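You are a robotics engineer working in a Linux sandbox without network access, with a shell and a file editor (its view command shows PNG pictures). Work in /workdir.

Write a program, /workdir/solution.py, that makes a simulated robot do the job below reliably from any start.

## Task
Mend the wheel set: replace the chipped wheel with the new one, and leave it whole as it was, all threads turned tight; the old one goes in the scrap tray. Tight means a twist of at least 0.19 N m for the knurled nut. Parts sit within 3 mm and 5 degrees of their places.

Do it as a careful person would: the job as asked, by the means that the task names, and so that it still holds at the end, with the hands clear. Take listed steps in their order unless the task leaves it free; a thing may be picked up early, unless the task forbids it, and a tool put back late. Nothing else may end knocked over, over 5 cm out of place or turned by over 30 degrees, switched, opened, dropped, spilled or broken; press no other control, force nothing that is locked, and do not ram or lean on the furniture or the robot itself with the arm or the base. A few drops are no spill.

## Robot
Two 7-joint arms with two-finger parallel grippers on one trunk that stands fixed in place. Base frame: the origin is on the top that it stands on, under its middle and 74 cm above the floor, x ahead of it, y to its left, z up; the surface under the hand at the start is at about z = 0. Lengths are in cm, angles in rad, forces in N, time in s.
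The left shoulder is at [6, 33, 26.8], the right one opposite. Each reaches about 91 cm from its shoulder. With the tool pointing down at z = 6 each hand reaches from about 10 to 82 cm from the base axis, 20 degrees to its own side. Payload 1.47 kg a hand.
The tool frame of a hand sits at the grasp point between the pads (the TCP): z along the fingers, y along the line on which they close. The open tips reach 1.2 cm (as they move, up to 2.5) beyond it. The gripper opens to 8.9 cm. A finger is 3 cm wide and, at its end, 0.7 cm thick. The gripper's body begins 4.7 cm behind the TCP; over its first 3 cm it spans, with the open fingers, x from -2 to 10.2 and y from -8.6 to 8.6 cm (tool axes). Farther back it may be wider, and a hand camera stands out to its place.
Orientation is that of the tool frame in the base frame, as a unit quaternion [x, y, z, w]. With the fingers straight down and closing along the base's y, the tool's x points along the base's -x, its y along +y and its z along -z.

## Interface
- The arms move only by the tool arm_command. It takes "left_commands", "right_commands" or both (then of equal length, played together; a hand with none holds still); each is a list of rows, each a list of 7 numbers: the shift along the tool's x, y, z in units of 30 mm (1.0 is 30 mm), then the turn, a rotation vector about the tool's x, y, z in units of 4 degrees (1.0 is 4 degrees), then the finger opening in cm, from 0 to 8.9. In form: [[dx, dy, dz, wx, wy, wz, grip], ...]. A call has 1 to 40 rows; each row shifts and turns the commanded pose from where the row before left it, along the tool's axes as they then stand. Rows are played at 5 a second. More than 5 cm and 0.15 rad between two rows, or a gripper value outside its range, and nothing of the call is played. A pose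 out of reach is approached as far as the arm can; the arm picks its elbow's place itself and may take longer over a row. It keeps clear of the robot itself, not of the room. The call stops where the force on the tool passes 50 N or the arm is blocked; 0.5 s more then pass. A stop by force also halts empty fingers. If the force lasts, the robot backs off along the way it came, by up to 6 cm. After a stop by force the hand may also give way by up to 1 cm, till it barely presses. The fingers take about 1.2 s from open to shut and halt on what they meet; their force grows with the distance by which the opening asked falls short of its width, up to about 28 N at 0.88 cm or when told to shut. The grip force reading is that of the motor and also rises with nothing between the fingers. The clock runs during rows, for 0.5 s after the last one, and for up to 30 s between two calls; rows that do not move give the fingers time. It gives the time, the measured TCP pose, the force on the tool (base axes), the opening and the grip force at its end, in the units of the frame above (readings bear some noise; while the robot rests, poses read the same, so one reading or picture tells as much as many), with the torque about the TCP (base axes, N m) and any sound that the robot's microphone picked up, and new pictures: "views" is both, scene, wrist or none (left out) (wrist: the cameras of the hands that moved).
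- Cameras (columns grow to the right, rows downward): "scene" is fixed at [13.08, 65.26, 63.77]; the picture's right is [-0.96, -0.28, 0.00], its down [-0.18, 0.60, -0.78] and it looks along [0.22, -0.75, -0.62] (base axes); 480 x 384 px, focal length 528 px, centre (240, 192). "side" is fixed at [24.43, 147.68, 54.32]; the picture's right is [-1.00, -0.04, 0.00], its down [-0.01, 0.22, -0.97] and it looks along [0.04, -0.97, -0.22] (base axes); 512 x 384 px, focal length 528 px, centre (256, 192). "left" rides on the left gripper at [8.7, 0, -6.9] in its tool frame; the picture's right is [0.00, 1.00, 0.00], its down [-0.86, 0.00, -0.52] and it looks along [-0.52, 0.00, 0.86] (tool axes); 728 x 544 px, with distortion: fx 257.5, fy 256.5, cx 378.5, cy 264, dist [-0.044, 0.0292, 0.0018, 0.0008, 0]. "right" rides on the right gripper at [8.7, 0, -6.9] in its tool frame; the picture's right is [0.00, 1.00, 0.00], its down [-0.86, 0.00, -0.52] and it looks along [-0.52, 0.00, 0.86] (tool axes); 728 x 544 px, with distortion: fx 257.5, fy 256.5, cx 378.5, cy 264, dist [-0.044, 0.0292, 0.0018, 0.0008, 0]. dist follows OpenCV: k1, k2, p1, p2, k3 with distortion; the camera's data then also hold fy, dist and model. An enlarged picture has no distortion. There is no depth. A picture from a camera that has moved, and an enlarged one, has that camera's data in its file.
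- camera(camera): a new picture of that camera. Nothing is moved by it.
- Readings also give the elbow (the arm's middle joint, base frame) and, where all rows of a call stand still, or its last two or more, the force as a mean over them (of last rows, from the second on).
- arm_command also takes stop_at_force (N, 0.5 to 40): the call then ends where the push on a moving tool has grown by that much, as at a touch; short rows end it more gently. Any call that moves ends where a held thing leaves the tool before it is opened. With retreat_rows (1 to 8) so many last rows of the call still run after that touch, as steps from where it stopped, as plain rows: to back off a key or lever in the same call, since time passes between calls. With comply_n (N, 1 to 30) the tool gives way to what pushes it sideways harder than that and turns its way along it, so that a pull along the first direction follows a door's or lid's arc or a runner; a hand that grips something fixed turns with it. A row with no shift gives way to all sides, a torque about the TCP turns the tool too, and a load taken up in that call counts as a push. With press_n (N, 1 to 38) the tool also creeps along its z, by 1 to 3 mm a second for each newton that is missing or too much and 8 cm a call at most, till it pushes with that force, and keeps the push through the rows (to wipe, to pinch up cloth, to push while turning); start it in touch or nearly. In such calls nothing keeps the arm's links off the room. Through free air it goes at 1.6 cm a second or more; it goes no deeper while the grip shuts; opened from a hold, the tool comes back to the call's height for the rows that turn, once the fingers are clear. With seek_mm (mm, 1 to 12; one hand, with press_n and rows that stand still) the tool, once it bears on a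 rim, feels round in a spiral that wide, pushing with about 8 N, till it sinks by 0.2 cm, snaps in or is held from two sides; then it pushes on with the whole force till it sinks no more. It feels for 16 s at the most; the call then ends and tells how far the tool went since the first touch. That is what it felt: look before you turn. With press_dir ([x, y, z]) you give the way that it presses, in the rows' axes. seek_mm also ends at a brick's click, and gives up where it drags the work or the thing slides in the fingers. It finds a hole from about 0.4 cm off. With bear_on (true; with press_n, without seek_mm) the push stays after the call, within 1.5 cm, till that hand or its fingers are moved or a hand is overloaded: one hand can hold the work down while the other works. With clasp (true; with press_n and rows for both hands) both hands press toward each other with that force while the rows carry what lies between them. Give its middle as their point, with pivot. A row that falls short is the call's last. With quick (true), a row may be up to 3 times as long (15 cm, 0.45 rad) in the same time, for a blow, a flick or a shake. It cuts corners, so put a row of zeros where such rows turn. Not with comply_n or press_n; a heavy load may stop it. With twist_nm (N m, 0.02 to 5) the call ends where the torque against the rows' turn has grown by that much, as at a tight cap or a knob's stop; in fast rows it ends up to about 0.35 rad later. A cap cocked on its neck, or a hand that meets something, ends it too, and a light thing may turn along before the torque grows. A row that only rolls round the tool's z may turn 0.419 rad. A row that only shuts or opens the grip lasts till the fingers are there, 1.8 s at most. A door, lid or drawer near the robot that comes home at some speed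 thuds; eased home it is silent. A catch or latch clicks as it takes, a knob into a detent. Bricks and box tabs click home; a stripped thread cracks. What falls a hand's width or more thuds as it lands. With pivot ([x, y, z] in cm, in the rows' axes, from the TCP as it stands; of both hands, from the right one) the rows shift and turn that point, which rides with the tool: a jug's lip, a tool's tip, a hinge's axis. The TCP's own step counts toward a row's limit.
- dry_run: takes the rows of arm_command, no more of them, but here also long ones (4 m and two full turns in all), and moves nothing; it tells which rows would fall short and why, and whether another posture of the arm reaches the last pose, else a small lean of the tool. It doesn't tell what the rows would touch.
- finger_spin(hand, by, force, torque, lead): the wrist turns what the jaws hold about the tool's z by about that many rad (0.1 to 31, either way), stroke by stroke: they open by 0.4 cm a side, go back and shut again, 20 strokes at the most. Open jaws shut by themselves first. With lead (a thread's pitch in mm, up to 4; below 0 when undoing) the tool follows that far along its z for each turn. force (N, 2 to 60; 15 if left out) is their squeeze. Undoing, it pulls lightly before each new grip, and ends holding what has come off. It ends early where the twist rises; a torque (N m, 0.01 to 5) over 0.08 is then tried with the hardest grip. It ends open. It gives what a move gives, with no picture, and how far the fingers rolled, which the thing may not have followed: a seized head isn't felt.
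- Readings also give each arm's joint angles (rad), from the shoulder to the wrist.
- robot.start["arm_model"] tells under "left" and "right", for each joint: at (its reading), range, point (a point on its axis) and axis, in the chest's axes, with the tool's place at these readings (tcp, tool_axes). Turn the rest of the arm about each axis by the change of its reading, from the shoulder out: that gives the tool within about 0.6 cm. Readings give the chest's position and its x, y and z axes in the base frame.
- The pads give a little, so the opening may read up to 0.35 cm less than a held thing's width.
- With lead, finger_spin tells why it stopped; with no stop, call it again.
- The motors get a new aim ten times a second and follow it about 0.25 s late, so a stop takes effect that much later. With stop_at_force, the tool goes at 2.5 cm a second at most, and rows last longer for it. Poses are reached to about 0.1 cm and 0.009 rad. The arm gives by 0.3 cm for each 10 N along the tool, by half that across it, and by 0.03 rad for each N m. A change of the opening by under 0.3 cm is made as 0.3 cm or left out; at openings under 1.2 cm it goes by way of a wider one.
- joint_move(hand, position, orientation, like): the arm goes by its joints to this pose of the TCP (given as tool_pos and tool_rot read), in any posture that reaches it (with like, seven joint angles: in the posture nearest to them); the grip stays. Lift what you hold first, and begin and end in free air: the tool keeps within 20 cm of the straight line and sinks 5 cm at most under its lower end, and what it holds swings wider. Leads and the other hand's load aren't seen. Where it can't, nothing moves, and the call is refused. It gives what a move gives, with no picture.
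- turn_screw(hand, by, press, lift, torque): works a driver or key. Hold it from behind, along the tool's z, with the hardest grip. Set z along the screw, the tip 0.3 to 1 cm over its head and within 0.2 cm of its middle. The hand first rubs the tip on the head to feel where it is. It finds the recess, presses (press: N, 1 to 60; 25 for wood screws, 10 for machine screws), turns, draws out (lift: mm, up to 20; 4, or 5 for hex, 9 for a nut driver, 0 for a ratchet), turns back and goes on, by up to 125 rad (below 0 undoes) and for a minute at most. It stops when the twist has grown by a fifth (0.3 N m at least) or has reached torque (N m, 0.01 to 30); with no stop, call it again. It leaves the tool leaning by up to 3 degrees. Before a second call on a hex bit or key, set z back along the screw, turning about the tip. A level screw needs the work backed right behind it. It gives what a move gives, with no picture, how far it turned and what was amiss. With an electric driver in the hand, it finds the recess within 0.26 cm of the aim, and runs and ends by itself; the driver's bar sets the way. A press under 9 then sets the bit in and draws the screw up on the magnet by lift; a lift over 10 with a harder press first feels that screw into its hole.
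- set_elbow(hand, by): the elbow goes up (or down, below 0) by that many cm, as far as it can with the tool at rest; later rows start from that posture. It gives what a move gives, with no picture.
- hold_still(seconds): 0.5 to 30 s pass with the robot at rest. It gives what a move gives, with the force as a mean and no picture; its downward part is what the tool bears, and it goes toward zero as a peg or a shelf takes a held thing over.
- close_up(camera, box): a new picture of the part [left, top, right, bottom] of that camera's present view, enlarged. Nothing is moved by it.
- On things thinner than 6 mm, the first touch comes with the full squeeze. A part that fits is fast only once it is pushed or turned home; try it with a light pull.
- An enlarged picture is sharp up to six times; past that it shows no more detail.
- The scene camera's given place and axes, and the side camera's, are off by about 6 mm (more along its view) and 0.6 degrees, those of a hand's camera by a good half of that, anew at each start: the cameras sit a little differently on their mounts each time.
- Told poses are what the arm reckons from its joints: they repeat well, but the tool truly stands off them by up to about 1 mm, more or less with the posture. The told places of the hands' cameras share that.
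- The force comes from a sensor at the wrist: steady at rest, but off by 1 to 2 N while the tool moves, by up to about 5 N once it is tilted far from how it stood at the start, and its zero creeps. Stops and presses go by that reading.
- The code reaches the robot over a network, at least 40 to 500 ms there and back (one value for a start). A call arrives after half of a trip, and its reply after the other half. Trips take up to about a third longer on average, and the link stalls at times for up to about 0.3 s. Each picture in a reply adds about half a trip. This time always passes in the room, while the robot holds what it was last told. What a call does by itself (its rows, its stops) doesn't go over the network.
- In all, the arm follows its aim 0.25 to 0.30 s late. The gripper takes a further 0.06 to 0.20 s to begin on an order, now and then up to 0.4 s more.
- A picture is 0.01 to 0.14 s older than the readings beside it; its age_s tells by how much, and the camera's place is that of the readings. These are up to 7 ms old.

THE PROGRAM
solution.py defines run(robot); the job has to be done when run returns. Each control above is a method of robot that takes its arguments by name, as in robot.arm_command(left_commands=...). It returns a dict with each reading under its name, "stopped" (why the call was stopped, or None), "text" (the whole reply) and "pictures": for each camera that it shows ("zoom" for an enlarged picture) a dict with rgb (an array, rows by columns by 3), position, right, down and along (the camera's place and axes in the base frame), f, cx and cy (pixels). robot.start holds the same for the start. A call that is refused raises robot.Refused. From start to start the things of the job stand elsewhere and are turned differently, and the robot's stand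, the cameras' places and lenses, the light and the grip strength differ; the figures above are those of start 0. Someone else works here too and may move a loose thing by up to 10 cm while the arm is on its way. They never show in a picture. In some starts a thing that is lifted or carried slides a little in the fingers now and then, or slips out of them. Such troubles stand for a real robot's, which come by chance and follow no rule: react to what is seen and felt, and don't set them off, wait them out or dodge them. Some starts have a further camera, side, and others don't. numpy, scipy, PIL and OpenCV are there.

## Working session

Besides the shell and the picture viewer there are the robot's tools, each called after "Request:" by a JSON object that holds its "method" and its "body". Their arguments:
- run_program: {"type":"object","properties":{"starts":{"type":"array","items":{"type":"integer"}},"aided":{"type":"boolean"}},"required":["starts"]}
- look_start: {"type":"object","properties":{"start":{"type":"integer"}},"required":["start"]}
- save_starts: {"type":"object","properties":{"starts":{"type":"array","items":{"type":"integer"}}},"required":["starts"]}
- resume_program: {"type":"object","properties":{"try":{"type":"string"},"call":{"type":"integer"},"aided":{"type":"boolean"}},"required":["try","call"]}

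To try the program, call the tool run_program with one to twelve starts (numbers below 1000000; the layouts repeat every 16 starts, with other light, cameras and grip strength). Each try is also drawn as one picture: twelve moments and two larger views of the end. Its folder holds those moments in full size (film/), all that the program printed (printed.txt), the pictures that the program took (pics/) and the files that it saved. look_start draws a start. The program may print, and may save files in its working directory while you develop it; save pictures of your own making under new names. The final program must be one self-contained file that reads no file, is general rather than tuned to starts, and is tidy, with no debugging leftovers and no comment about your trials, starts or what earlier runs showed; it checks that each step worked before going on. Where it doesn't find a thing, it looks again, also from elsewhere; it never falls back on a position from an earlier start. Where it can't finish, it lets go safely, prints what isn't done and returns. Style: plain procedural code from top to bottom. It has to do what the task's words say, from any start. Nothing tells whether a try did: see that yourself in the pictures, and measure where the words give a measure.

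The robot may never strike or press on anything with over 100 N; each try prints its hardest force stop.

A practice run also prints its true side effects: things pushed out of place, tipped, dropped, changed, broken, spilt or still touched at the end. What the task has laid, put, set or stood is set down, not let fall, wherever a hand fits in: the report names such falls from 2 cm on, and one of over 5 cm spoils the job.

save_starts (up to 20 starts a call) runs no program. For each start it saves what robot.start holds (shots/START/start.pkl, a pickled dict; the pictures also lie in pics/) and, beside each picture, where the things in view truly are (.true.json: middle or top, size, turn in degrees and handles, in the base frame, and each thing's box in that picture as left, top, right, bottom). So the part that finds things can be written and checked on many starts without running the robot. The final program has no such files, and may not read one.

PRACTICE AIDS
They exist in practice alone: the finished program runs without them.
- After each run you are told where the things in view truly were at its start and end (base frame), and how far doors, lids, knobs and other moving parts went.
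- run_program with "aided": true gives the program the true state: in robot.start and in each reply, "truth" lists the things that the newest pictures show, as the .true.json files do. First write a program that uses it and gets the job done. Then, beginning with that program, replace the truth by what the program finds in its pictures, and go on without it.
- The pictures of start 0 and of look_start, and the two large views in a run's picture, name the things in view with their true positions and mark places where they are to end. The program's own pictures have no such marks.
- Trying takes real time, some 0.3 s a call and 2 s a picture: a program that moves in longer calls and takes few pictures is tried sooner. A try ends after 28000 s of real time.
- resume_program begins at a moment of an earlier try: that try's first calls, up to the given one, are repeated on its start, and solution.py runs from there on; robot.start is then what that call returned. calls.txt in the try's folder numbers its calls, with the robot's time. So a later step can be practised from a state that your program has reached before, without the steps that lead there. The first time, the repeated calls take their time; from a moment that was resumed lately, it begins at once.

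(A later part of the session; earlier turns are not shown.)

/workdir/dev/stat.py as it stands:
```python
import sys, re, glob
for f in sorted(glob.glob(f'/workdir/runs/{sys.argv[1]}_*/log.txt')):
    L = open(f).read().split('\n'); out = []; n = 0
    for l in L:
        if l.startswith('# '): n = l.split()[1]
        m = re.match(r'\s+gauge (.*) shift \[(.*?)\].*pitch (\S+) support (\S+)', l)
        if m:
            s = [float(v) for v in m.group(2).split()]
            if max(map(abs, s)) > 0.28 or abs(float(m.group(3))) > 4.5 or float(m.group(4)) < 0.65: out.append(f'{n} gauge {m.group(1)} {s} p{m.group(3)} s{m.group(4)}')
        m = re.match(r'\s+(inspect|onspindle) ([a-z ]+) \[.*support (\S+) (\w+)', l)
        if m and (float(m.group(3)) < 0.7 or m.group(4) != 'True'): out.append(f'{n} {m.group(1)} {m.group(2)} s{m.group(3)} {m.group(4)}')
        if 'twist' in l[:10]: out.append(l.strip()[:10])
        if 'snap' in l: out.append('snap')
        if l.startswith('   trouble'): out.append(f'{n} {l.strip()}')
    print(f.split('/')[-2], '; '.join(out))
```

```bash
cd /workdir; cp solution.py dev/good_v030.py; python3 dev/stat.py 030 | sed 's/twisted ov; //g'; sed -n '/== put_on nut/,$p' runs/030_start154/log.txt | grep -v 'close_up\|^!!\|dry NO' | sed 's/ q \[.*\] e \[[^]]*\]//' | cut -c1-150 | sed -n '30,70p'
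```

```text
030_start146 219 onspindle new wheel s0.65 True; 238 inspect white wheel s0.08 True; twist 0.35; snap
030_start147 202 onspindle new wheel s0.67 True; 294 gauge flange [-0.01, -0.0, 0.0] p4.6 s0.93; twist 0.35; snap
030_start148 184 inspect new wheel s0.68 True; twist 0.33; snap
030_start150 twist 0.33; snap
030_start151 140 onspindle white wheel s0.63 True; 168 onspindle chipped wheel s0.69 True; 206 onspindle new wheel s0.63 True; 236 trouble the white wheel slipped out of the hand; 260 onspindle white wheel s0.54 True; 313 gauge flange [-0.11, 0.01, 0.06] p4.9 s0.99; twist 0.35; 407 trouble the cap does not go on the spindle; snap
030_start152 214 trouble the hand cannot reach the short spacer's place on the spindle; 226 trouble the hand cannot get at the short spacer; 324 gauge flange [-0.02, -0.0, -0.02] p4.7 s0.99; 386 gauge nut [0.32, -0.04, -0.07] p1.0 s0.88; twist 0.34; 402 inspect cap s0.19 False; snap
030_start154 twist 0.33; snap
030_start155 238 gauge short spacer [-0.35, -0.07, 0.37] p0.2 s0.46; 241 gauge short spacer [0.48, -0.06, -0.48] p1.1 s0.93; 299 onspindle green wheel s0.68 True; twist 0.34; snap
030_start156 twist 0.33; snap
030_start158 295 gauge flange [-0.08, -0.01, 0.07] p4.7 s0.99; twist 0.32; snap
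030_start159 twist 0.32; snap
030_start170 138 onspindle white wheel s0.65 True; 235 onspindle white wheel s0.60 True; twist 0.34; snap
# 327 screw_down_nut<put_on t576 [20.98, -9.96, 15.42] az133/0 F [-0.3, 1.4, 2.9] Tz 0.03 o 3.55 28.0  
# 328 regrip<screw_down_nut<put_on t580 [21.04, -9.99, 15.4] az83/0 F [0.3, 0.1, -0.4] Tz 0.0 o 4.77 0.1  
# 329 set_fingers<take_hold<regrip t581 [20.99, -10.0, 15.4] az83/0 F [-0.3, 0.1, -0.1] Tz -0.03 o 3.52 28.0  
# 330 screw_down_nut<put_on t586 [21.02, -9.99, 15.24] az133/0 F [-0.5, 1.4, 3.0] Tz 0.03 o 3.52 28.7  
# 331 regrip<screw_down_nut<put_on t590 [21.04, -9.95, 15.29] az83/0 F [0.1, 0.2, -0.1] Tz -0.01 o 4.83 0.0  
# 332 set_fingers<take_hold<regrip t591 [20.99, -9.99, 15.3] az83/0 F [0.3, 0.0, -0.1] Tz -0.01 o 3.55 28.4  
# 333 screw_down_nut<put_on t596 [21.0, -10.0, 15.16] az133/0 F [-0.9, 2.5, 4.8] Tz 0.02 o 3.55 27.8  
# 334 regrip<screw_down_nut<put_on t601 [21.03, -9.98, 15.12] az83/0 F [0.1, -0.2, -0.2] Tz 0.0 o 4.77 0.1  
# 335 set_fingers<take_hold<regrip t602 [21.0, -9.99, 15.12] az83/0 F [-0.5, 0.2, 0.1] Tz -0.01 o 3.6 27.6  
# 336 screw_down_nut<put_on t607 [21.0, -9.97, 14.97] az163/0 F [0.2, -0.6, 0.2] Tz -0.15 o 3.6 27.8 stopped in row 15 : the torque grew by the amount
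   gauge nut shift [ 0.06 -0.04 -0.05] world [-0.07 -0.02  0.05] pitch 0.5 support 0.82
# 338 regrip<tighten<screw_down_nut t610 [20.96, -10.09, 14.95] az-46/0 F [0.2, 0.0, -0.3] Tz 0.0 o 4.77 0.0  
# 339 set_fingers<take_hold<regrip t612 [21.01, -10.05, 14.95] az-46/0 F [0.3, -0.2, 0.0] Tz 0.01 o 3.55 28.6  
# 340 tighten<screw_down_nut<put_on t613 [21.01, -10.05, 14.95] az-48/0 F [0.2, -0.2, 0.0] Tz 0.15 o 3.55 28.7  
# 341 tighten<screw_down_nut<put_on t614 [21.06, -10.05, 14.93] az-50/0 F [-0.2, -0.2, 0.0] Tz 0.18 o 3.55 28.1  
# 342 tighten<screw_down_nut<put_on t615 [21.06, -10.05, 14.93] az-52/0 F [-0.2, -0.2, 0.0] Tz 0.2 o 3.55 28.4  
# 343 tighten<screw_down_nut<put_on t616 [21.05, -10.05, 14.93] az-54/0 F [-0.1, -0.2, -0.2] Tz 0.23 o 3.55 28.0  
# 344 tighten<screw_down_nut<put_on t616 [21.05, -10.05, 14.93] az-56/0 F [0.2, -0.4, -0.2] Tz 0.26 o 3.55 28.3  
# 345 tighten<screw_down_nut<put_on t617 [21.05, -10.06, 14.93] az-58/0 F [-0.2, -0.3, -0.4] Tz 0.26 o 3.52 27.7  
# 346 tighten<screw_down_nut<put_on t618 [21.05, -10.06, 14.93] az-60/0 F [-0.2, -0.5, -0.2] Tz 0.28 o 3.52 27.8  
# 347 tighten<screw_down_nut<put_on t619 [21.05, -10.06, 14.92] az-62/0 F [-0.4, -0.3, -0.2] Tz 0.29 o 3.52 27.7  
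# 348 tighten<screw_down_nut<put_on t620 [21.05, -10.06, 14.92] az-64/0 F [-0.2, -0.6, -0.3] Tz 0.33 o 3.52 28.0  
   twist 0.33
# 349 set_fingers<let_go<screw_down_nut t621 [21.05, -10.06, 14.92] az-65/0 F [0.2, -0.1, -0.3] Tz -0.01 o 5.36 0.0  
== put_on cap
# 351 follow<travel<pick_up t624 [30.02, -14.04, 6.59] az-33/0 F [0.0, 0.1, -0.1] Tz -0.03 o 3.55 0.0  
   inspect cap [ 30.02 -14.08   0.  ] axis [ 0. -0.  1.] ev 10.5 support 0.98 True
# 353 pick_up<fetch<put_on t625 [30.09, -14.11, 5.12] az-33/0 F [0.2, 0.2, -0.3] Tz -0.02 o 3.55 0.0  
# 354 pick_up<fetch<put_on t628 [30.0, -14.02, 2.56] az-33/0 F [0.2, -0.1, -0.3] Tz -0.01 o 3.55 0.0  
# 355 set_fingers<take_hold<pick_up t629 [30.0, -14.02, 2.58] az-33/0 F [0.1, -0.2, 0.0] Tz -0.01 o 1.89 28.3  
# 356 rise<pick_up<fetch t630 [30.06, -14.09, 5.08] az-33/0 F [0.1, 0.0, -0.3] Tz -0.01 o 1.89 28.0  
# 358 follow<travel<spindle_heading t633 [21.04, -9.94, 19.18] az-70/0 F [0.1, 0.2, -0.1] Tz 0.0 o 1.89 27.3  
   gauge cap shift [-0.04 -0.06 -0.02] world [0.04 0.06 0.02] pitch 0.4 support 0.86
# 360 slide_on<put_on t634 [20.95, -10.01, 18.85] az-71/0 F [0.0, 0.2, 0.0] Tz 0.0 o 1.89 27.7  
# 361 feel_down<work_down<slide_on t637 [21.0, -10.01, 17.0] az-71/0 F [-0.3, 0.3, 0.7] Tz -0.01 o 1.89 28.1 TOUCH 12  
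   work_down cap over rest -0.01 [-0.3  0.1  0.7]
# 362 set_fingers<let_go<put_on t638 [21.0, -10.0, 17.0] az-71/0 F [-0.1, -0.4, -0.1] Tz -0.01 o 3.55 0.1  
# 364 follow<travel<spindle_heading t640 [21.02, -10.02, 20.04] az-71/0 F [0.1, 0.1, -0.2] Tz 0.0 o 3.55 0.1  
   onspindle cap [ 21.   -10.03  14.42] off [-0.01 -0.02  0.12] support 0.98 True
# 366 set_fingers<press_cap<put_on t641 [21.01, -10.03, 20.02] az-71/0 F [0.0, 0.0, -0.2] Tz -0.01 o 0.0 22.6  
# 367 press_cap<put_on t642 [21.02, -10.06, 19.25] az-71/0 F [0.0, -0.1, -0.2] Tz -0.01 o 0.0 22.0  
```

```bash
cd /workdir; ls; cat dev/final.sh; cat dev/build.sh; wc -l dev/src/*.py
```

```text
dev
m.png
pics
runs
shots
solution.py
start0
cd /workdir; cat dev/src/*.py | grep -v '# DEV$' > solution.py; python3 -m pyflakes solution.py; python3 -c "import ast;ast.parse(open('/workdir/solution.py').read())"
cd /workdir; cat dev/src/*.py "$@" dev/wrap.py > solution.py; python3 -m pyflakes solution.py 2>/dev/null | grep -v redefinition; python3 -c "import ast;ast.parse(open('/workdir/solution.py').read())"
   70 dev/src/10_head.py
  105 dev/src/20_geom.py
  148 dev/src/30_move.py
  193 dev/src/40_see.py
  245 dev/src/50_survey.py
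  214 dev/src/55_find.py
  180 dev/src/60_plan.py
  166 dev/src/70_hands.py
  186 dev/src/75_spindle.py
   18 dev/src/80_begin.py
  127 dev/src/90_run.py
 1652 total
```

```bash
cd /workdir; cat dev/lg.sh; ls runs 2>/dev/null | tail -20; ls | head -50
```

```text
# usage: lg.sh run from to
awk -v a=$2 -v b=$3 '/^# [0-9]+/{n=$2} n>=a && n<=b' /workdir/runs/$1/log.txt | grep -v 'close_up\|^!!' | sed 's/ q \[.*\] e \[[^]]*\]//' | cut -c1-${4:-190}
028_start137
028_start138
028_start140
028_start141
029_start1
029_start122
029_start7
029_start8
030_start146
030_start147
030_start148
030_start150
030_start151
030_start152
030_start154
030_start155
030_start156
030_start158
030_start159
030_start170
dev
m.png
pics
runs
shots
solution.py
start0
```

```bash
cd /workdir; cat dev/src/10_head.py dev/src/20_geom.py dev/src/30_move.py
```

```text
"""Mend the wheel set: strip the spindle, scrap the chipped wheel, and rebuild with the new one.

The left arm does the work and sees through its own hand camera; the right arm waits aside.
Lengths are in cm.  A hand pose is [x, y, z, heading, lean]: the TCP, the compass direction in
degrees in which the fingers point, and their lean from straight down.  The place of a part is
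the point half its height below its middle, which is the middle of its underside when it is upright.
"""
from collections import namedtuple
from itertools import product
from types import SimpleNamespace

import cv2
import numpy as np
from scipy import ndimage, optimize
from scipy.spatial.transform import Rotation

# body: stacked cylinders (radius, from, to); rings: edges that show as circles (radius, height);
# colours: (radius, RGB) on a face, to tell parts of one size apart;
# seat: height of the underside on the spindle; lean: how the hand takes it there.
Part = namedtuple("Part", "body rings colours seat lean")
CAP = [(0.95, 0.0, 1.48)], [(0.95, 1.48), (0.95, 0.0), (0.6, 0.0)]
NUT = ([(1.1, 0.0, 0.48), (1.8, 0.48, 1.6)],
       [(1.75, 1.6), (0.74, 1.6), (1.78, 0.48), (1.05, 0.0), (0.74, 0.0)])
FLANGE = ([(2.0, 0.0, 0.6), (1.4, 0.6, 1.6)],
          [(1.36, 1.6), (0.9, 1.6), (1.4, 0.6), (1.96, 0.6), (1.96, 0.0), (0.9, 0.0)])
WHEEL = [(2.8, 0.0, 1.6)], list(product((2.77, 1.81, 0.94), (0.0, 1.6)))
LONG, SHORT = [([(1.6, 0.0, height)], list(product((1.56, 0.9), (0.0, height)))) for height in (2.0, 1.2)]
PARTS = {    # from the top of the spindle down
    "cap": Part(*CAP, [], 14.3, 0),
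    "nut": Part(*NUT, [], 12.5, 0),
    "flange": Part(*FLANGE, [], 10.8, 45),
    "green wheel": Part(*WHEEL, [(2.1, (93, 135, 112)), (1.55, (196, 159, 55))], 9.2, 45),
    "long spacer": Part(*LONG, [(1.3, (170, 171, 173))], 7.2, 45),
    "white wheel": Part(*WHEEL, [(2.1, (195, 190, 180)), (1.55, (62, 87, 135))], 5.6, 45),
    "short spacer": Part(*SHORT, [(1.3, (183, 145, 55))], 4.4, 45),
    "chipped wheel": Part(*WHEEL, [(2.1, (165, 105, 112)), (1.55, (119, 109, 95))], 2.8, 45),
    "new wheel": Part(*WHEEL, [(2.1, (192, 115, 127)), (1.55, (190, 182, 163))], 2.8, 45),
}
ONE_WAY_UP = ("cap", "nut", "flange")
STANDS_PROUD = {"nut": 1.05, "cap": 0.15}    # over its seat, until it is turned or pressed home
SPINDLE_TOP, SPINDLE_RADIUS, PLATE_TOP = 15.4, 0.8, 1.2
THREAD_START, THREAD_RADIUS, THREAD_PITCH = 12.4, 0.6, 0.175
TIGHT, WELL_TIGHT = 0.19, 0.32    # N m
TRAY_HALF, TRAY_RIM, TRAY_FLOOR = (6.5, 7.5), 2.8, 0.4
WIDE_OPEN, WRIST_LENGTH = 8.9, 24.7
COLUMN_RADIUS, SHOULDER_RADIUS = 5.6, 8.6    # to keep from the axis that an arm stands on: low down and higher up
LEAST_LEAN, MOST_LEAN = -20, 65    # with which the hand keeps off the bench
FLIP_LEANS = -35, 72    # for the flange, which will not stand on its rim and so is turned over in one go
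LOOKOUTS = (    # hand poses high over the bench: the usual ones, then further ones for when those do not do
    [(28, 8, 33, -160, 30), (26, -4, 33, -20, 15), (21, -12, 33, -90, 30), (30, -22, 33, -130, 30)],
    [(36, -30, 33, -100, 30), (18, -10, 35, -140, 30), (33, -2, 36, -100, 20), (34, 16, 33, -60, 15)],
)

UP = np.array([0.0, 0.0, 1.0])
CELL = 0.25    # of the map of the bench
MAP_X, MAP_Y = np.meshgrid(np.arange(-20, 70, CELL), np.arange(-60, 50, CELL), indexing="ij")

# What is known as the work goes on.
#   hand:   reply (the newest readings), pose, aim (the commanded TCP and axes), opening
#   load:   held, offset (its place in the tool frame), level (the lean that makes it upright), askew, flipping
#   parts:  mounted (on the spindle), lying and axis (on the bench, by name), scrapped, clicked
#   bench:  spindle, tray, clutter and bare_clutter (maps of heights), first_views, bench_tint, white_tint
#   camera: mount_place and mount_axes (as told), camera_shift, camera_turn and focal_scale (their corrections)
job = SimpleNamespace()


class Trouble(Exception):
    """A step did not work out."""


# ---------------------------------------------------------------- geometry

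def level_direction(heading):
    return np.array([np.cos(np.radians(heading)), np.sin(np.radians(heading)), 0.0])


def axes_of(pose):
    """The tool's axes, as columns, at a hand pose."""
    level, lean = level_direction(pose[3]), np.radians(pose[4])
    z = np.sin(lean) * level - np.cos(lean) * UP
    x = np.cos(lean) * level + np.sin(lean) * UP
    return np.column_stack([x, np.cross(z, x), z])


def at_height(pose, z):
    return np.array([pose[0], pose[1], z, pose[3], pose[4]])


def bearing(hand, point):
    """Compass direction from an arm's shoulder to a point."""
    shoulder = job.shoulder[hand]
    return np.degrees(np.arctan2(point[1] - shoulder[1], point[0] - shoulder[0]))


def tip_reach(opening):
    """How far the finger tips stand beyond the TCP."""
    return np.interp(opening, [0, 2, 3.2, 4, 5.6, 7, 8.9], [2.5, 2.47, 2.38, 2.3, 2.05, 1.75, 1.2])


def radius_of(name):
    return max(PARTS[name].body)[0]


def height_of(name):
    return PARTS[name].body[-1][2]


def grip_width(name):
    return 2 * PARTS[name].body[-1][0]


def open_width(name):
    return 2 * radius_of(name) + 1.7


def to_middle(name):
    return height_of(name) / 2 * UP


def tilt_of(axis):
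    return np.degrees(np.arccos(np.clip(axis[2], -1, 1)))


def upright_lean(axis):
    """The lean that stands up an axis given in the tool frame."""
    return float((np.degrees(np.arctan2(axis[0], -axis[2])) + 150) % 360 - 150)


def rest_height(name, axis):
    """The height of a part's place when it lies on the bench with its axis in this direction."""
    half = height_of(name) / 2
    return max(radius * np.hypot(*axis[:2]) - (z - half) * axis[2]
               for radius, *ends in PARTS[name].body for z in ends) - half


def ring(place, radii, count=24):
    """Points on level circles round a place."""
    angles = np.linspace(0, 2 * np.pi, count, endpoint=False)
    out = np.column_stack([np.cos(angles), np.sin(angles), 0 * angles])
    return np.vstack([place + radius * out for radius in radii])


def grip_pose(name, place, heading, lean):
    """The pose that takes an upright part by its uppermost cylinder, as deep as its support allows."""
    pose = np.array([*place, heading, lean], float)
    ledge = max([high for radius, _, high in PARTS[name].body if 2 * radius > grip_width(name)], default=0)
    tip_height = ledge + 0.15 + 1.5 * abs(np.sin(np.radians(lean)))
    pose[:3] += tip_height * UP + 0.9 * lean / 45 * level_direction(heading)
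    pose[:3] -= tip_reach(grip_width(name)) * axes_of(pose)[:, 2]
    return pose


def askew_pose(name, place, axis, heading, lean):
    """The pose that takes a part that is not upright across its widest cylinder."""
    radius, low, high = max(PARTS[name].body)
    middle = place + to_middle(name) + (low + high - height_of(name)) / 2 * axis
    room = middle[2] - (place[2] - rest_height(name, axis)) - 0.12
    aside, sine = lean / 50 if lean >= LEAST_LEAN else 0.5, np.sin(np.radians(lean))
    depth = (room - 1.5 * abs(sine) + aside * sine) / np.cos(np.radians(lean))
    pose = np.array([*middle, heading, lean], float)
    pose[:3] += axes_of(pose) @ [aside, 0, min(depth, 0.8) - tip_reach(2 * radius)]
    return pose


def hand_boxes(opening):
    """Boxes (low corner, high corner) in the tool frame that enclose fingers and body."""
    pad, tip = opening / 2, tip_reach(opening)
    finger = [((-1.5, pad, tip - 1.5), (1.5, pad + 0.8, tip)),
              ((-1.5, pad, tip - 4.2), (1.5, pad + 1.5, tip - 1.2)),
              ((-1.3, pad - 0.3, tip - 5.8), (1.3, pad + 2.8, tip - 4.2)),
              ((-0.9, max(pad - 2, 0), tip - 9.5), (0.9, min(pad + 4.9, 8.8), tip - 5.8))]
    mirrored = [((a[0], -b[1], a[2]), (b[0], -a[1], b[2])) for a, b in finger]
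    return np.array(finger + mirrored + [((-2.3, -4.9, -12.0), (3.0, 4.9, -4.7))])


# ---------------------------------------------------------------- moving

def tool_now(hand="left"):
    """The measured TCP and tool axes."""
    return (np.array(job.reply[hand + "_tool_pos"], float),
            Rotation.from_quat(job.reply[hand + "_tool_rot"]).as_matrix())


def force():
    return np.array(job.reply["left_force"], float)


def twist():
    return job.reply["left_ft_torque"][2]


def waypoints(start, end, step, turn=6.5):
    """Poses after start up to end, at most so many cm and degrees apart."""
    count = max(np.linalg.norm(end[:3] - start[:3]) / step, np.linalg.norm(end[3:] - start[3:]) / turn, 1)
    return list(np.linspace(start, end, int(np.ceil(count)) + 1)[1:])


def rows_through(aim, poses, openings):
    """The rows of arm_command that lead from the commanded pose through these poses."""
    rows, (point, axes) = [], aim
    for pose, opening in zip(poses, np.broadcast_to(openings, len(poses))):
        turn = Rotation.from_matrix(axes.T @ axes_of(pose)).as_rotvec(degrees=True)
        rows.append(np.round([*((pose[:3] - point) @ axes / 3), *(turn / 4), opening], 7).tolist())
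        point, axes = pose[:3], axes_of(pose)
    return rows


def play(poses, openings=None, **options):
    """Run the left hand through poses and keep track of its aim.  False if it was stopped."""
    rows = rows_through(job.aim, poses, job.opening if openings is None else openings)
    job.opening = rows[-1][-1]
    for first in range(0, len(rows), 40):
        batch = poses[first:first + 40]
        job.reply = job.robot.arm_command(left_commands=rows[first:first + 40], **options)
        job.clicked |= "snap" in job.reply["text"] or "click" in job.reply["text"]
        finished = not job.reply["stopped"] and "out of reach" not in job.reply["text"]
        if finished:
            job.pose, job.aim = batch[-1], (batch[-1][:3], axes_of(batch[-1]))
        else:
            follow_stop([job.pose] + batch)
        if job.held and not grips(job.held):
            raise Trouble(f"the {job.held} slipped out of the hand")
        if not finished:
            return False
    return True


def grips(name):
    """Whether the fingers are shut on a part.  One that lies askew may be held across any width."""
    opening = job.reply["left_opening"]
    if job.askew:
        return 0.6 < opening < 2 * radius_of(name) + 0.6 and job.reply["left_gripper_force"] > 8
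    return abs(opening - grip_width(name) + 0.05) < 0.35


def follow_stop(route):
    """Find how far along its route the hand got."""
    point, axes = tool_now()
    fine = np.vstack([np.linspace(a, b, 40) for a, b in zip(route, route[1:])])
    job.pose = min(fine, key=lambda pose: np.linalg.norm(pose[:3] - point)
                   + 5 * np.linalg.norm(axes_of(pose) - axes))
    if "on the row's line" in job.reply["text"]:
        job.aim = job.pose[:3], axes_of(job.pose)
    else:
        job.aim = point, axes
        job.pose = np.array([*point, *job.pose[3:]])


def move(*targets, step=3.5, **options):
    """Go straight from target to target.  False if the hand was stopped."""
    poses = [job.pose]
    for target in targets:
        poses += waypoints(poses[-1], np.array(target, float), step)
    return play(poses[1:], **options)


def trim_aim():
    """In free air the readings show how far the record of the aim has drifted."""
    (point, axes), (aim_point, aim_axes) = tool_now(), job.aim
    turn = Rotation.from_matrix(aim_axes.T @ axes).as_rotvec()
    job.aim = (aim_point + 0.4 * (point - aim_point),
               aim_axes @ Rotation.from_rotvec(0.4 * turn).as_matrix())


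def follow(route):
    """Move through free air, then bring the elbow back up if it has swung out sideways.

    False, with the hand raised a little, if the arm was stopped on its way.
    """
    route = [pose for pose, before in zip(route, [job.pose] + route) if np.abs(pose - before).max() > 1e-6]
    if route and not move(*route):
        move(at_height(job.pose, job.pose[2] + 3))
        return False
    point, axes = tool_now()
    wrist = point - WRIST_LENGTH * axes[:, 2] - job.shoulder["left"]
    elbow = job.reply["left_elbow"] - job.shoulder["left"]
    if abs(np.cross(wrist, elbow)[2]) > 6 * np.linalg.norm(wrist[:2]):
        job.reply = job.robot.set_elbow(hand="left", by=20)
    trim_aim()
    return True


def set_fingers(opening):
    job.opening = opening
    job.reply = job.robot.arm_command(left_commands=[[0, 0, 0, 0, 0, 0, float(opening)]])


def in_reach(*targets):
    """Whether the arm can go straight from target to target, tried in as fine steps as a call allows."""
    for stretch in np.arange(1, 8, 0.5):
        poses = [pose for start, end in zip((job.pose,) + targets, targets)
                 for pose in waypoints(start, end, 3.5 * stretch, 6.5 * stretch)]
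        if len(poses) <= 40:
            break
    rows = rows_through(job.aim, poses, job.opening)
    return "every row is in reach" in job.robot.dry_run(left_commands=rows)["text"]


def unfold_wrist():
    """If the wrist has folded over, in which way it cannot point down, turn it back high over the bench."""
    joints = np.array(job.reply["left_joint angles"])
    high = at_height(job.pose, 38)
    if joints[5] > -0.1 or abs(joints[4]) < 1.2 or not (in_reach(high) and move(high)):
        return
    joints = np.array(job.reply["left_joint angles"])
    if joints[5] < 0:
        like = joints * [1, 1, 1, 1, 1, -1, 1] - np.pi * np.sign(joints) * [0, 0, 0, 0, 1, 0, 1]
        job.reply = job.robot.joint_move(hand="left", position=high[:3].tolist(), like=like.tolist(),
                                         orientation=Rotation.from_matrix(axes_of(high)).as_quat().tolist())


def park_right_arm():
    """Take the right arm up and out to its own side, with its upper arm turned away from the work."""
    point, axes = tool_now("right")
    aside = np.array([*(job.shoulder["right"][:2] + [-18, -47]), 45, -90, 0])
    lift = (aside[2] - point[2]) / 6 * UP @ axes / 3
    job.robot.arm_command(right_commands=[[*lift, 0, 0, 0, WIDE_OPEN]] * 6)
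    job.reply = job.robot.joint_move(hand="right", position=aside[:3].tolist(),
                                     orientation=Rotation.from_matrix(axes_of(aside)).as_quat().tolist(),
                                     like=[-2.85, 0.57, 1.54, 1.1, -0.62, 1.94, 0.0])
    print("   parked", job.reply["right_joint angles"], job.reply["right_tool_pos"])  # DEV
```

```bash
cd /workdir; cat dev/src/40_see.py dev/src/50_survey.py
```

```text
# ---------------------------------------------------------------- pictures

def make_view(picture, opening):
    """A hand camera picture, free of distortion, with the camera's corrected place."""
    matrix = np.array([[picture["f"], 0, picture["cx"]],
                       [0, picture.get("fy", picture["f"]), picture["cy"]], [0, 0, 1]])
    rgb = np.ascontiguousarray(picture["rgb"], np.float32)
    filled = np.ones(rgb.shape[:2], np.float32)
    if "dist" in picture:
        rgb, filled = [cv2.undistort(image, matrix, np.array(picture["dist"], float)) for image in (rgb, filled)]
    matrix[:2, :2] *= job.focal_scale
    told = np.column_stack([picture["right"], picture["down"], picture["along"]])
    tool_axes = told @ job.mount_axes.T
    return SimpleNamespace(
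        rgb=rgb, filled=ndimage.minimum_filter(filled, 9, mode="constant"), matrix=matrix,
        position=picture["position"] + told @ job.camera_shift, axes=told @ job.camera_turn,
        tool=picture["position"] - tool_axes @ job.mount_place, tool_axes=tool_axes,
        opening=opening, slopes={})


def project(view, points):
    """The pixels at which points show."""
    local = (points - view.position) @ view.axes
    flat = local[..., :2] / np.maximum(local[..., 2:], 0.1)
    return flat * np.diag(view.matrix)[:2] + view.matrix[:2, 2]


def on_plane(view, pixel, z):
    """The point at height z that shows at this pixel."""
    ray = view.axes @ np.linalg.solve(view.matrix, [pixel[0], pixel[1], 1.0])
    return view.position + ray * (z - view.position[2]) / min(ray[2], -1e-3)


def sample(image, pixels):
    """The image's values at any array of pixel positions."""
    flat = pixels.reshape(-1, 2).astype(np.float32)
    padded = np.resize(flat, (len(flat) // 1000 + 1, 1000, 2))
    values = cv2.remap(image, padded, None, cv2.INTER_LINEAR, borderMode=cv2.BORDER_REPLICATE)
    return values.reshape(-1, *image.shape[2:])[:len(flat)].reshape(pixels.shape[:-1] + image.shape[2:])


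def in_sight(view, points, margin=0.0):
    """Which points lie in the picture and are not hidden by the hand."""
    seen = sample(view.filled, project(view, points)) > 0.99
    eye = (view.position - view.tool) @ view.tool_axes
    rays = (points - view.position) @ view.tool_axes + 1e-9
    for low, high in hand_boxes(view.opening):
        a, b = (low - margin - eye) / rays, (high + margin - eye) / rays
        enter, leave = np.minimum(a, b).max(axis=-1), np.maximum(a, b).min(axis=-1)
        seen &= (enter > leave) | (enter > 1) | (leave < 0)
    return seen


def behind_cylinder(eye, points, radius, low, high):
    """Which points a cylinder round the z axis hides from an eye."""
    rays = points - eye + 1e-9
    enter, leave = np.sort([np.clip((z - eye[2]) / rays[..., 2], 0, 1) for z in (high, low)], axis=0)
    nearest = -(rays[..., :2] @ eye[:2]) / (rays[..., :2] ** 2).sum(-1)
    passing = eye[:2] + np.clip(nearest, enter, leave)[..., None] * rays[..., :2]
    return (leave - enter > 0.001) & (np.linalg.norm(passing, axis=-1) < radius)


def edges_in_sight(view, points):
    """Which points are hidden neither by the hand nor by the spindle and, if beside it, the parts on it."""
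    eye, around = view.position - job.spindle, points - job.spindle
    cylinders = [(SPINDLE_RADIUS, 0, THREAD_START), (THREAD_RADIUS, THREAD_START, SPINDLE_TOP)]
    if np.linalg.norm(around.mean(axis=0)[:2]) > 3:
        cylinders += [(radius_of(name), PARTS[name].seat, PARTS[name].seat + height_of(name)) for name in job.mounted]
    hidden = np.any([behind_cylinder(eye, around, *cylinder) for cylinder in cylinders], axis=0)
    return in_sight(view, points, 0.03) & ~hidden


def outline(name, eye, axis, count):
    """Points and tangents of the edges that a part shows to an eye, all taken from the part's middle."""
    part = PARTS[name]
    turn = Rotation.from_euler("yz", [np.radians(tilt_of(axis)), np.arctan2(axis[1], axis[0])]).as_matrix()
    eye = eye @ turn + to_middle(name)
    points = [ring(height * UP, [radius], count) for radius, height in part.rings]
    tangents = [np.cross(UP, ring(0, [1], count))] * len(points)
    for radius, low, high in part.body:
        if np.hypot(*eye[:2]) > 3 * radius:
            spread = np.arccos(radius / np.hypot(*eye[:2]))
            for side in np.arctan2(eye[1], eye[0]) + np.array([-spread, spread]):
                levels = np.linspace(low, high, int(count * (high - low) / 9) + 3)[1:-1, None]
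                points.append(radius * np.array([np.cos(side), np.sin(side), 0]) + levels * UP)
                tangents.append(np.tile(UP, (len(levels), 1)))
    points, tangents = np.vstack(points), np.vstack(tangents)
    shown = ~np.any([behind_cylinder(eye, points, radius - 0.06, *ends) for radius, *ends in part.body], axis=0)
    return (points[shown] - to_middle(name)) @ turn.T, tangents[shown] @ turn.T


def edge_normals(view, points, tangents):
    along = project(view, points + 0.01 * tangents) - project(view, points)
    return along[..., ::-1] * [1, -1] / np.linalg.norm(along, axis=-1, keepdims=True)


def colour_slopes(view, blur):
    """Horizontal and vertical derivative of each colour, with dark tones stretched."""
    if blur not in view.slopes:
        image = cv2.GaussianBlur(np.sqrt(view.rgb + 4), (0, 0), blur)
        view.slopes[blur] = [cv2.Sobel(image, cv2.CV_32F, *order) * blur / 8 for order in ((1, 0), (0, 1))]
    return view.slopes[blur]


def edge_strength(slopes, pixels, normals):
    """How clearly an edge with the given normal runs through each pixel, and how steep it is."""
    du, dv = sample(slopes[0], pixels), sample(slopes[1], pixels)
    across = np.linalg.norm(du * normals[..., :1] + dv * normals[..., 1:], axis=-1)
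    along = np.linalg.norm(du * normals[..., 1:] - dv * normals[..., :1], axis=-1)
    steep = np.maximum(across - 1.5 * along, 0)
    return steep / (across + 0.12), steep


def best_place(view, name, places, blur, axis=UP):
    """Of many places, the one where the picture shows the part's outline best, and that score."""
    middles = places + to_middle(name)
    middle = middles.mean(axis=0)
    points, tangents = outline(name, view.position - middle, axis, 36)
    shown = edges_in_sight(view, middle + points)
    if shown.sum() < 12:
        return places.mean(axis=0), 0.0
    normals = edge_normals(view, middle + points[shown], tangents[shown])
    pixels = project(view, middles[:, None] + points[shown])
    scores = edge_strength(colour_slopes(view, blur), pixels, normals)[0].mean(axis=1)
    return places[scores.argmax()], scores.max()


def fit_outline(view, name, place, slack, axis=UP):
    """Refine a part's place and axis on the edges nearest to its outline.

    slack gives the freedom in x, y, z and in the two tilts (rad), the one about the tool's y first.
    The support of a fit is the share of its outline that lies on edges; its evidence is the length
    of those edges, less that of the missing ones.
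    """
    middle = place + to_middle(name)
    scale = view.matrix[0, 0] / np.linalg.norm(middle - view.position)
    slopes = colour_slopes(view, max(0.8, 0.018 * scale))
    points, tangents = outline(name, view.position - middle, axis, 60)
    shown = edges_in_sight(view, middle + points)
    if shown.sum() < 20:
        return SimpleNamespace(place=place, axis=axis, support=0.0, evidence=0.0)
    points, slack = points[shown], np.maximum(slack, 1e-4)
    normals = edge_normals(view, middle + points, tangents[shown])
    across = np.cross(axis, view.tool_axes[:, 1] + 1e-6 * view.tool_axes[:, 0])
    hinges = np.array([np.cross(across, axis), across]) / np.linalg.norm(across)

    def pixels_at(change):
        return project(view, middle + change[:3] + Rotation.from_rotvec(change[3:] @ hinges).apply(points))

    change = np.zeros(5)
    for window in (0.16, 0.12, 0.08, 0.06, 0.05, 0.05):
        window = max(window * scale, 1.5)
        steps = np.linspace(-window, window, 41)
        pixels = pixels_at(change)
        clear, steep = edge_strength(slopes, pixels[:, None] + steps[:, None] * normals[:, None],
                                     normals[:, None])
        peaks = steep * (steep == ndimage.maximum_filter1d(steep, 7, axis=1))
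        peaks[:, [0, -1]] = 0
        pick = (np.sqrt(peaks) * np.exp(-(steps / window) ** 2)).argmax(axis=1)
        weight = clear[np.arange(len(pick)), pick] * (pick > 0)
        rates = np.column_stack([((pixels_at(change + 0.01 * unit) - pixels) * normals).sum(-1) / 0.01
                                 for unit in np.eye(5)])
        step = np.zeros(5)
        for _ in range(5):
            miss = (steps[pick] - rates @ step) / window
            trust = weight ** 2 / (1 + (3 * miss) ** 2) / window ** 2
            step = np.linalg.solve(rates.T * trust @ rates + np.diag(slack ** -2.0),
                                   rates.T * trust @ steps[pick] - change / slack ** 2)
        change += step
    hit = (weight > 0.3) & (np.abs(miss) < 0.6)
    found, missing = [len(np.unique(np.round(pixels[which] / (0.25 * scale)), axis=0)) / 4 for which in (hit, ~hit)]
    return SimpleNamespace(place=place + change[:3], axis=Rotation.from_rotvec(change[3:] @ hinges).apply(axis),
                           support=hit.mean(), evidence=found - missing)


def full_view():
    return make_view(job.robot.camera(camera="left")["pictures"]["left"], job.reply["left_opening"])


def close_view(point, half_width):
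    """An enlarged picture that reaches half_width above and below a point."""
    tool, axes = tool_now()
    camera = axes @ job.mount_axes
    local = (point - tool - axes @ job.mount_place) @ camera - job.camera_shift
    lens = job.robot.start["pictures"]["left"]
    size = np.array(lens["rgb"].shape[1::-1])
    half = np.clip(lens["f"] * half_width / local[2] * np.linalg.norm(local) / local[2], 45, size[1] / 2 - 2)
    half = np.array([half * size[0] / size[1], half])
    middle = np.clip(lens["f"] * local[:2] / local[2] + [lens["cx"], lens["cy"]], half, size - half)
    box = [int(v) for v in (*(middle - half), *(middle + half))]
    return make_view(job.robot.close_up(camera="left", box=box)["pictures"]["zoom"], job.reply["left_opening"])


# ---------------------------------------------------------------- getting to know the bench

def map_points(z, cells=np.s_[:, :]):
    return np.stack([MAP_X[cells], MAP_Y[cells], np.full(MAP_X[cells].shape, float(z))], axis=-1)


def map_distance(point):
    return np.hypot(MAP_X - point[0], MAP_Y - point[1])


def tint(rgb):
    """Colour apart from brightness, as the logarithms of red and of blue against green."""
    return np.log((rgb[..., [0, 2]] + 6) / (rgb[..., 1:2] + 6))


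def has_hue(rgb, hue, spread, saturation):
    hsv = cv2.cvtColor((rgb / 255).astype(np.float32).reshape(-1, 1, 3), cv2.COLOR_RGB2HSV).reshape(rgb.shape)
    return ((np.abs((hsv[..., 0] - hue + 180) % 360 - 180) < spread)
            & (hsv[..., 1] > saturation) & (hsv[..., 2] > 0.06))


def is_bench(rgb):
    """Glare and shadows weaken or deepen the bench's tint against white but keep its direction."""
    colour = tint(rgb) - job.white_tint
    share = colour @ job.bench_tint / (job.bench_tint @ job.bench_tint)
    stray = np.linalg.norm(colour - share[..., None] * job.bench_tint, axis=-1)
    brightest = rgb.max(axis=-1)
    return (share > 0.25) & (share < 2.2) & (stray < 0.13) & (brightest > 35) & (brightest < 245)


def learn_bench(views):
    """White is the gripper's body at the foot of the pictures; the bench's tint prevails in front of the robot."""
    rows, columns = views[0].rgb.shape[:2]
    patch = np.s_[int(0.92 * rows):int(0.956 * rows), int(0.385 * columns):int(0.646 * columns)]
    body = np.vstack([view.rgb[patch].reshape(-1, 3) for view in views])
    brightest = body.max(axis=1)
    job.white_tint = np.median(tint(body[brightest <= max(np.percentile(brightest, 10), 240)]), axis=0)
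    points = map_points(0)[map_distance((20, 0)) < 25]
    colours = np.vstack([tint(sample(view.rgb, project(view, points[in_sight(view, points, 0.3)])))
                         for view in views]) - job.white_tint
    job.bench_tint = np.median(colours, axis=0)
    for _ in range(3):
        near = np.linalg.norm(colours - job.bench_tint, axis=1)
        job.bench_tint = np.median(colours[near < np.median(near)], axis=0)


def share_of(views, points, test):
    """The share of the visible points whose colour passes a test."""
    hits = [test(sample(view.rgb, project(view, points)))[in_sight(view, points)] for view in views]
    return np.concatenate(hits).sum() / max(sum(map(len, hits)), 1)


def find_spindle(views):
    """An orange cap, high over a green plate that has bare bench around it."""
    def orange(rgb):
        return has_hue(rgb, 20, 14, 0.45)

    def green(rgb):
        return has_hue(rgb, 145, 40, 0.15)

    cap_height = PARTS["cap"].seat + 1.0
    best, best_score = None, 0.08
    for view in views:
        mask = cv2.morphologyEx(orange(view.rgb).astype(np.uint8), cv2.MORPH_OPEN, np.ones((3, 3)))
        _, _, stats, middles = cv2.connectedComponentsWithStats(mask)
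        for area, middle in zip(stats[1:, cv2.CC_STAT_AREA], middles[1:]):
            foot = on_plane(view, middle, cap_height) * [1, 1, 0]
            if 40 < area < 2500:
                score = (share_of(views, ring(foot + cap_height * UP, [0.3]), orange) ** 2
                         * share_of(views, ring(foot + 1.2 * UP, [3.6, 4.1]), green)
                         * share_of(views, ring(foot, [9, 10]), is_bench))
                if score > best_score:
                    best, best_score = foot, score
    return best


def tray_frame(tray, x, y):
    """Coordinates along the tray's sides, for a tray given as (x, y, turn)."""
    cos, sin = np.cos(tray[2]), np.sin(tray[2])
    return cos * (x - tray[0]) + sin * (y - tray[1]), cos * (y - tray[1]) - sin * (x - tray[0])


def tray_distance(tray, x, y):
    """How far outside the tray's rim a point is; below zero inside."""
    a, b = tray_frame(tray, x, y)
    return np.maximum(np.abs(a) - TRAY_HALF[0], np.abs(b) - TRAY_HALF[1])


def find_tray(views):
    """The dark red rectangle of the tray's size with bench around it, as (x, y, turn), or None."""
    points = map_points(TRAY_RIM - 0.8)
    evidence, counts = np.zeros(MAP_X.shape, np.float32), np.zeros(MAP_X.shape, np.float32)
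    for view in views:
        seen = in_sight(view, points, 0.3)
        if job.held:
            place = held_place()
            seen &= ~behind_cylinder(view.position - place, points - place, radius_of(job.held) + 0.3, 0, 2)
        red = has_hue(sample(view.rgb, project(view, points)), 355, 20, 0.22)
        evidence += seen * np.where(red, 1, -1)
        counts += seen
    evidence, seen = evidence / np.maximum(counts, 1), np.minimum(counts, 1)
    x, y = np.meshgrid(*[np.arange(-13, 13.01, CELL)] * 2, indexing="ij")
    best, best_score = None, 0.6
    for turn in np.radians(np.arange(-90, 90, 5)):
        outside = tray_distance((0, 0, turn), x, y)
        inner, border = [cv2.filter2D(evidence, -1, zone / zone.sum())
                         / np.maximum(cv2.filter2D(seen, -1, zone / zone.sum()), 0.4)
                         for zone in (outside < 0, (outside > 0.5) & (outside < 3))]
        scores = (inner - border) / 2
        cell = np.unravel_index(scores.argmax(), scores.shape)
        if scores[cell] > best_score:
            best, best_score = np.array([MAP_X[cell], MAP_Y[cell], turn]), scores[cell]
    print("   tray", best, "score %.2f" % best_score)  # DEV
    return best


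def map_clutter(views):
    """Heights to keep over whatever is neither bare bench nor a thing of the job.

    Such things are taken to rise steeply from their edges and on behind them, as the propped leaflet does.
    The robot's own trunk and the columns of its arms are added.
    """
    points = map_points(0)
    bare, covered = np.zeros(MAP_X.shape, bool), np.zeros(MAP_X.shape, bool)
    for view in views:
        eye, around = view.position - job.spindle, points - job.spindle
        seen = (in_sight(view, points, 0.4) & ~behind_cylinder(eye, around, 3.2, 2, 11)
                & ~behind_cylinder(eye, around, 2.3, 11, 16.3))
        bench = is_bench(sample(cv2.GaussianBlur(view.rgb, (0, 0), 1.2), project(view, points)))
        bare |= seen & bench
        covered |= seen & ~bench
    others = tray_distance(job.tray, MAP_X, MAP_Y) > 2.5
    for name, place in job.lying.items():
        others &= map_distance(place) > radius_of(name) + 1.2
    sure, likely = [ndimage.binary_opening(mask & others, np.ones((4, 4))) for mask in (~bare, ~bare | covered)]
    taken = ndimage.binary_propagation(sure, mask=likely)
    heights = np.minimum(2 + 1.6 * CELL * ndimage.distance_transform_edt(taken), 28) * taken
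    ahead = taken & (MAP_X > job.spindle[0] + 8.5)
    behind = CELL * np.cumsum(ahead, axis=0) > 3
    heights = np.maximum(heights, np.minimum(5 + 1.5 * CELL * np.cumsum(behind, axis=0), 28) * behind)
    heights[map_distance(job.spindle) < 8.5] = (PLATE_TOP + 0.2) * taken[map_distance(job.spindle) < 8.5]
    heights[(MAP_X < 8) & (np.abs(MAP_Y) < 5.5)] = 10.5
    heights[(MAP_X < 2) & (np.abs(MAP_Y) < 2.5)] = 45
    for foot in job.shoulder.values():
        heights[map_distance(foot) < COLUMN_RADIUS] = 30
    job.clutter = heights.astype(np.float32)
    job.bare_clutter = np.maximum(job.clutter - 3, np.minimum(job.clutter, PLATE_TOP + 0.2))


def allow_closer(place):
    """Take the allowance for safety off the map round a place that the hand cannot get at otherwise."""
    near = map_distance(place) < 15
    job.clutter[near] = job.bare_clutter[near]


def sight_cap(view, guess, spread):
    """The cap's middle in the camera's own axes, or None."""
    steps = np.arange(-spread, spread, 0.08)
    places = guess + np.stack(np.meshgrid(steps, steps, [0.0]), axis=-1).reshape(-1, 3)
    place, _ = best_place(view, "cap", places, 4)
    fit = fit_outline(view, "cap", place, [1, 1, 1, 0, 0])
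    return (fit.place + to_middle("cap") - view.position) @ view.axes if fit.support > 0.6 else None


def solve_camera(sightings):
    """Find the spindle and the errors of the camera's mount and lens from views of the cap."""
    middle = PARTS["cap"].seat + height_of("cap") / 2

    def misses(unknown):
        cap, shift, turn, scale = unknown[:3], unknown[3:6], unknown[6:9], 1 + unknown[9]
        out = [shift / 0.4, turn / 0.006, [unknown[9] / 0.01, (cap[2] - middle) / 0.1]]
        for view, seen in sightings:
            local = ((cap - view.position) @ view.axes - shift) @ Rotation.from_rotvec(turn).as_matrix()
            out += [(local[:2] / local[2] * scale * seen[2] - seen[:2]) / 0.025,
                    [(local[2] / scale - seen[2]) / (0.005 * seen[2])]]
        return np.concatenate(out)

    fit = optimize.least_squares(misses, [*job.spindle[:2], middle] + [0] * 7, loss="soft_l1")
    if np.median(np.abs(fit.fun)) > 1.5:
        raise Trouble("the views of the cap do not agree")
    job.spindle = fit.x[:3] * [1, 1, 0]
    job.camera_shift, job.focal_scale = fit.x[3:6], 1 + fit.x[9]
    job.camera_turn = Rotation.from_rotvec(fit.x[6:9]).as_matrix()


def calibrate():
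    """Look at the cap from all round, since the camera sits a little off its told place."""
    guess = job.spindle + PARTS["cap"].seat * UP
    outward = bearing("left", guess)
    poses = [job.pose] + [np.array([*guess[:2], 21, outward + turn, 0]) for turn in (150, 75, -10)]
    poses += [grip_pose("new wheel", guess + 3 * UP, outward + turn, 45) for turn in (-35, -80)]
    sightings = []
    for pose in poses:
        if pose is poses[0] or travel(pose):
            view = close_view(guess + UP, 2.4)
            seen = sight_cap(view, guess, 1.3)
            if seen is not None:
                sightings.append((view, seen))
    if len(sightings) < 4:
        raise Trouble("the cap on the spindle could not be made out")
    solve_camera(sightings)


def fly_to(pose):
    """Go to a high pose over the top of everything, for want of a map."""
    route = [at_height(job.pose, max(job.pose[2], pose[2])), pose]
    return in_reach(*route) and follow(route)


def overview(poses, go):
    """Pictures of the bench from high up, each with the opening of the fingers."""
    return [(job.robot.camera(camera="left")["pictures"]["left"], job.reply["left_opening"])
            for pose in np.array(poses, float) if go(pose)]


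def find_wheel_set(pictures):
    """Find the spindle and the tray in wide pictures, and calibrate the camera on the spindle's cap."""
    if len(pictures) < 2:
        raise Trouble("the hand does not get high over the bench")
    views = [make_view(*picture) for picture in pictures]
    learn_bench(views)
    job.spindle, job.tray = find_spindle(views), find_tray(views)
    if job.spindle is None or job.tray is None:
        raise Trouble("the wheel set or the scrap tray was not found")
    map_clutter(views)
    calibrate()


def survey():
    """Find the wheel set, the tray and the new wheel, and map what else stands on the bench."""
    for poses in LOOKOUTS * 2:
        pictures = overview(poses, fly_to)
        try:
            find_wheel_set(pictures)
            break
        except Trouble as trouble:
            reason = str(trouble)
    else:
        raise Trouble(reason)
    job.first_views = [make_view(*picture) for picture in pictures]
    for place in spot_part("new wheel", job.first_views, 0.4, 1):
        job.lying["new wheel"], job.axis["new wheel"] = place, UP
    map_clutter(job.first_views)
```

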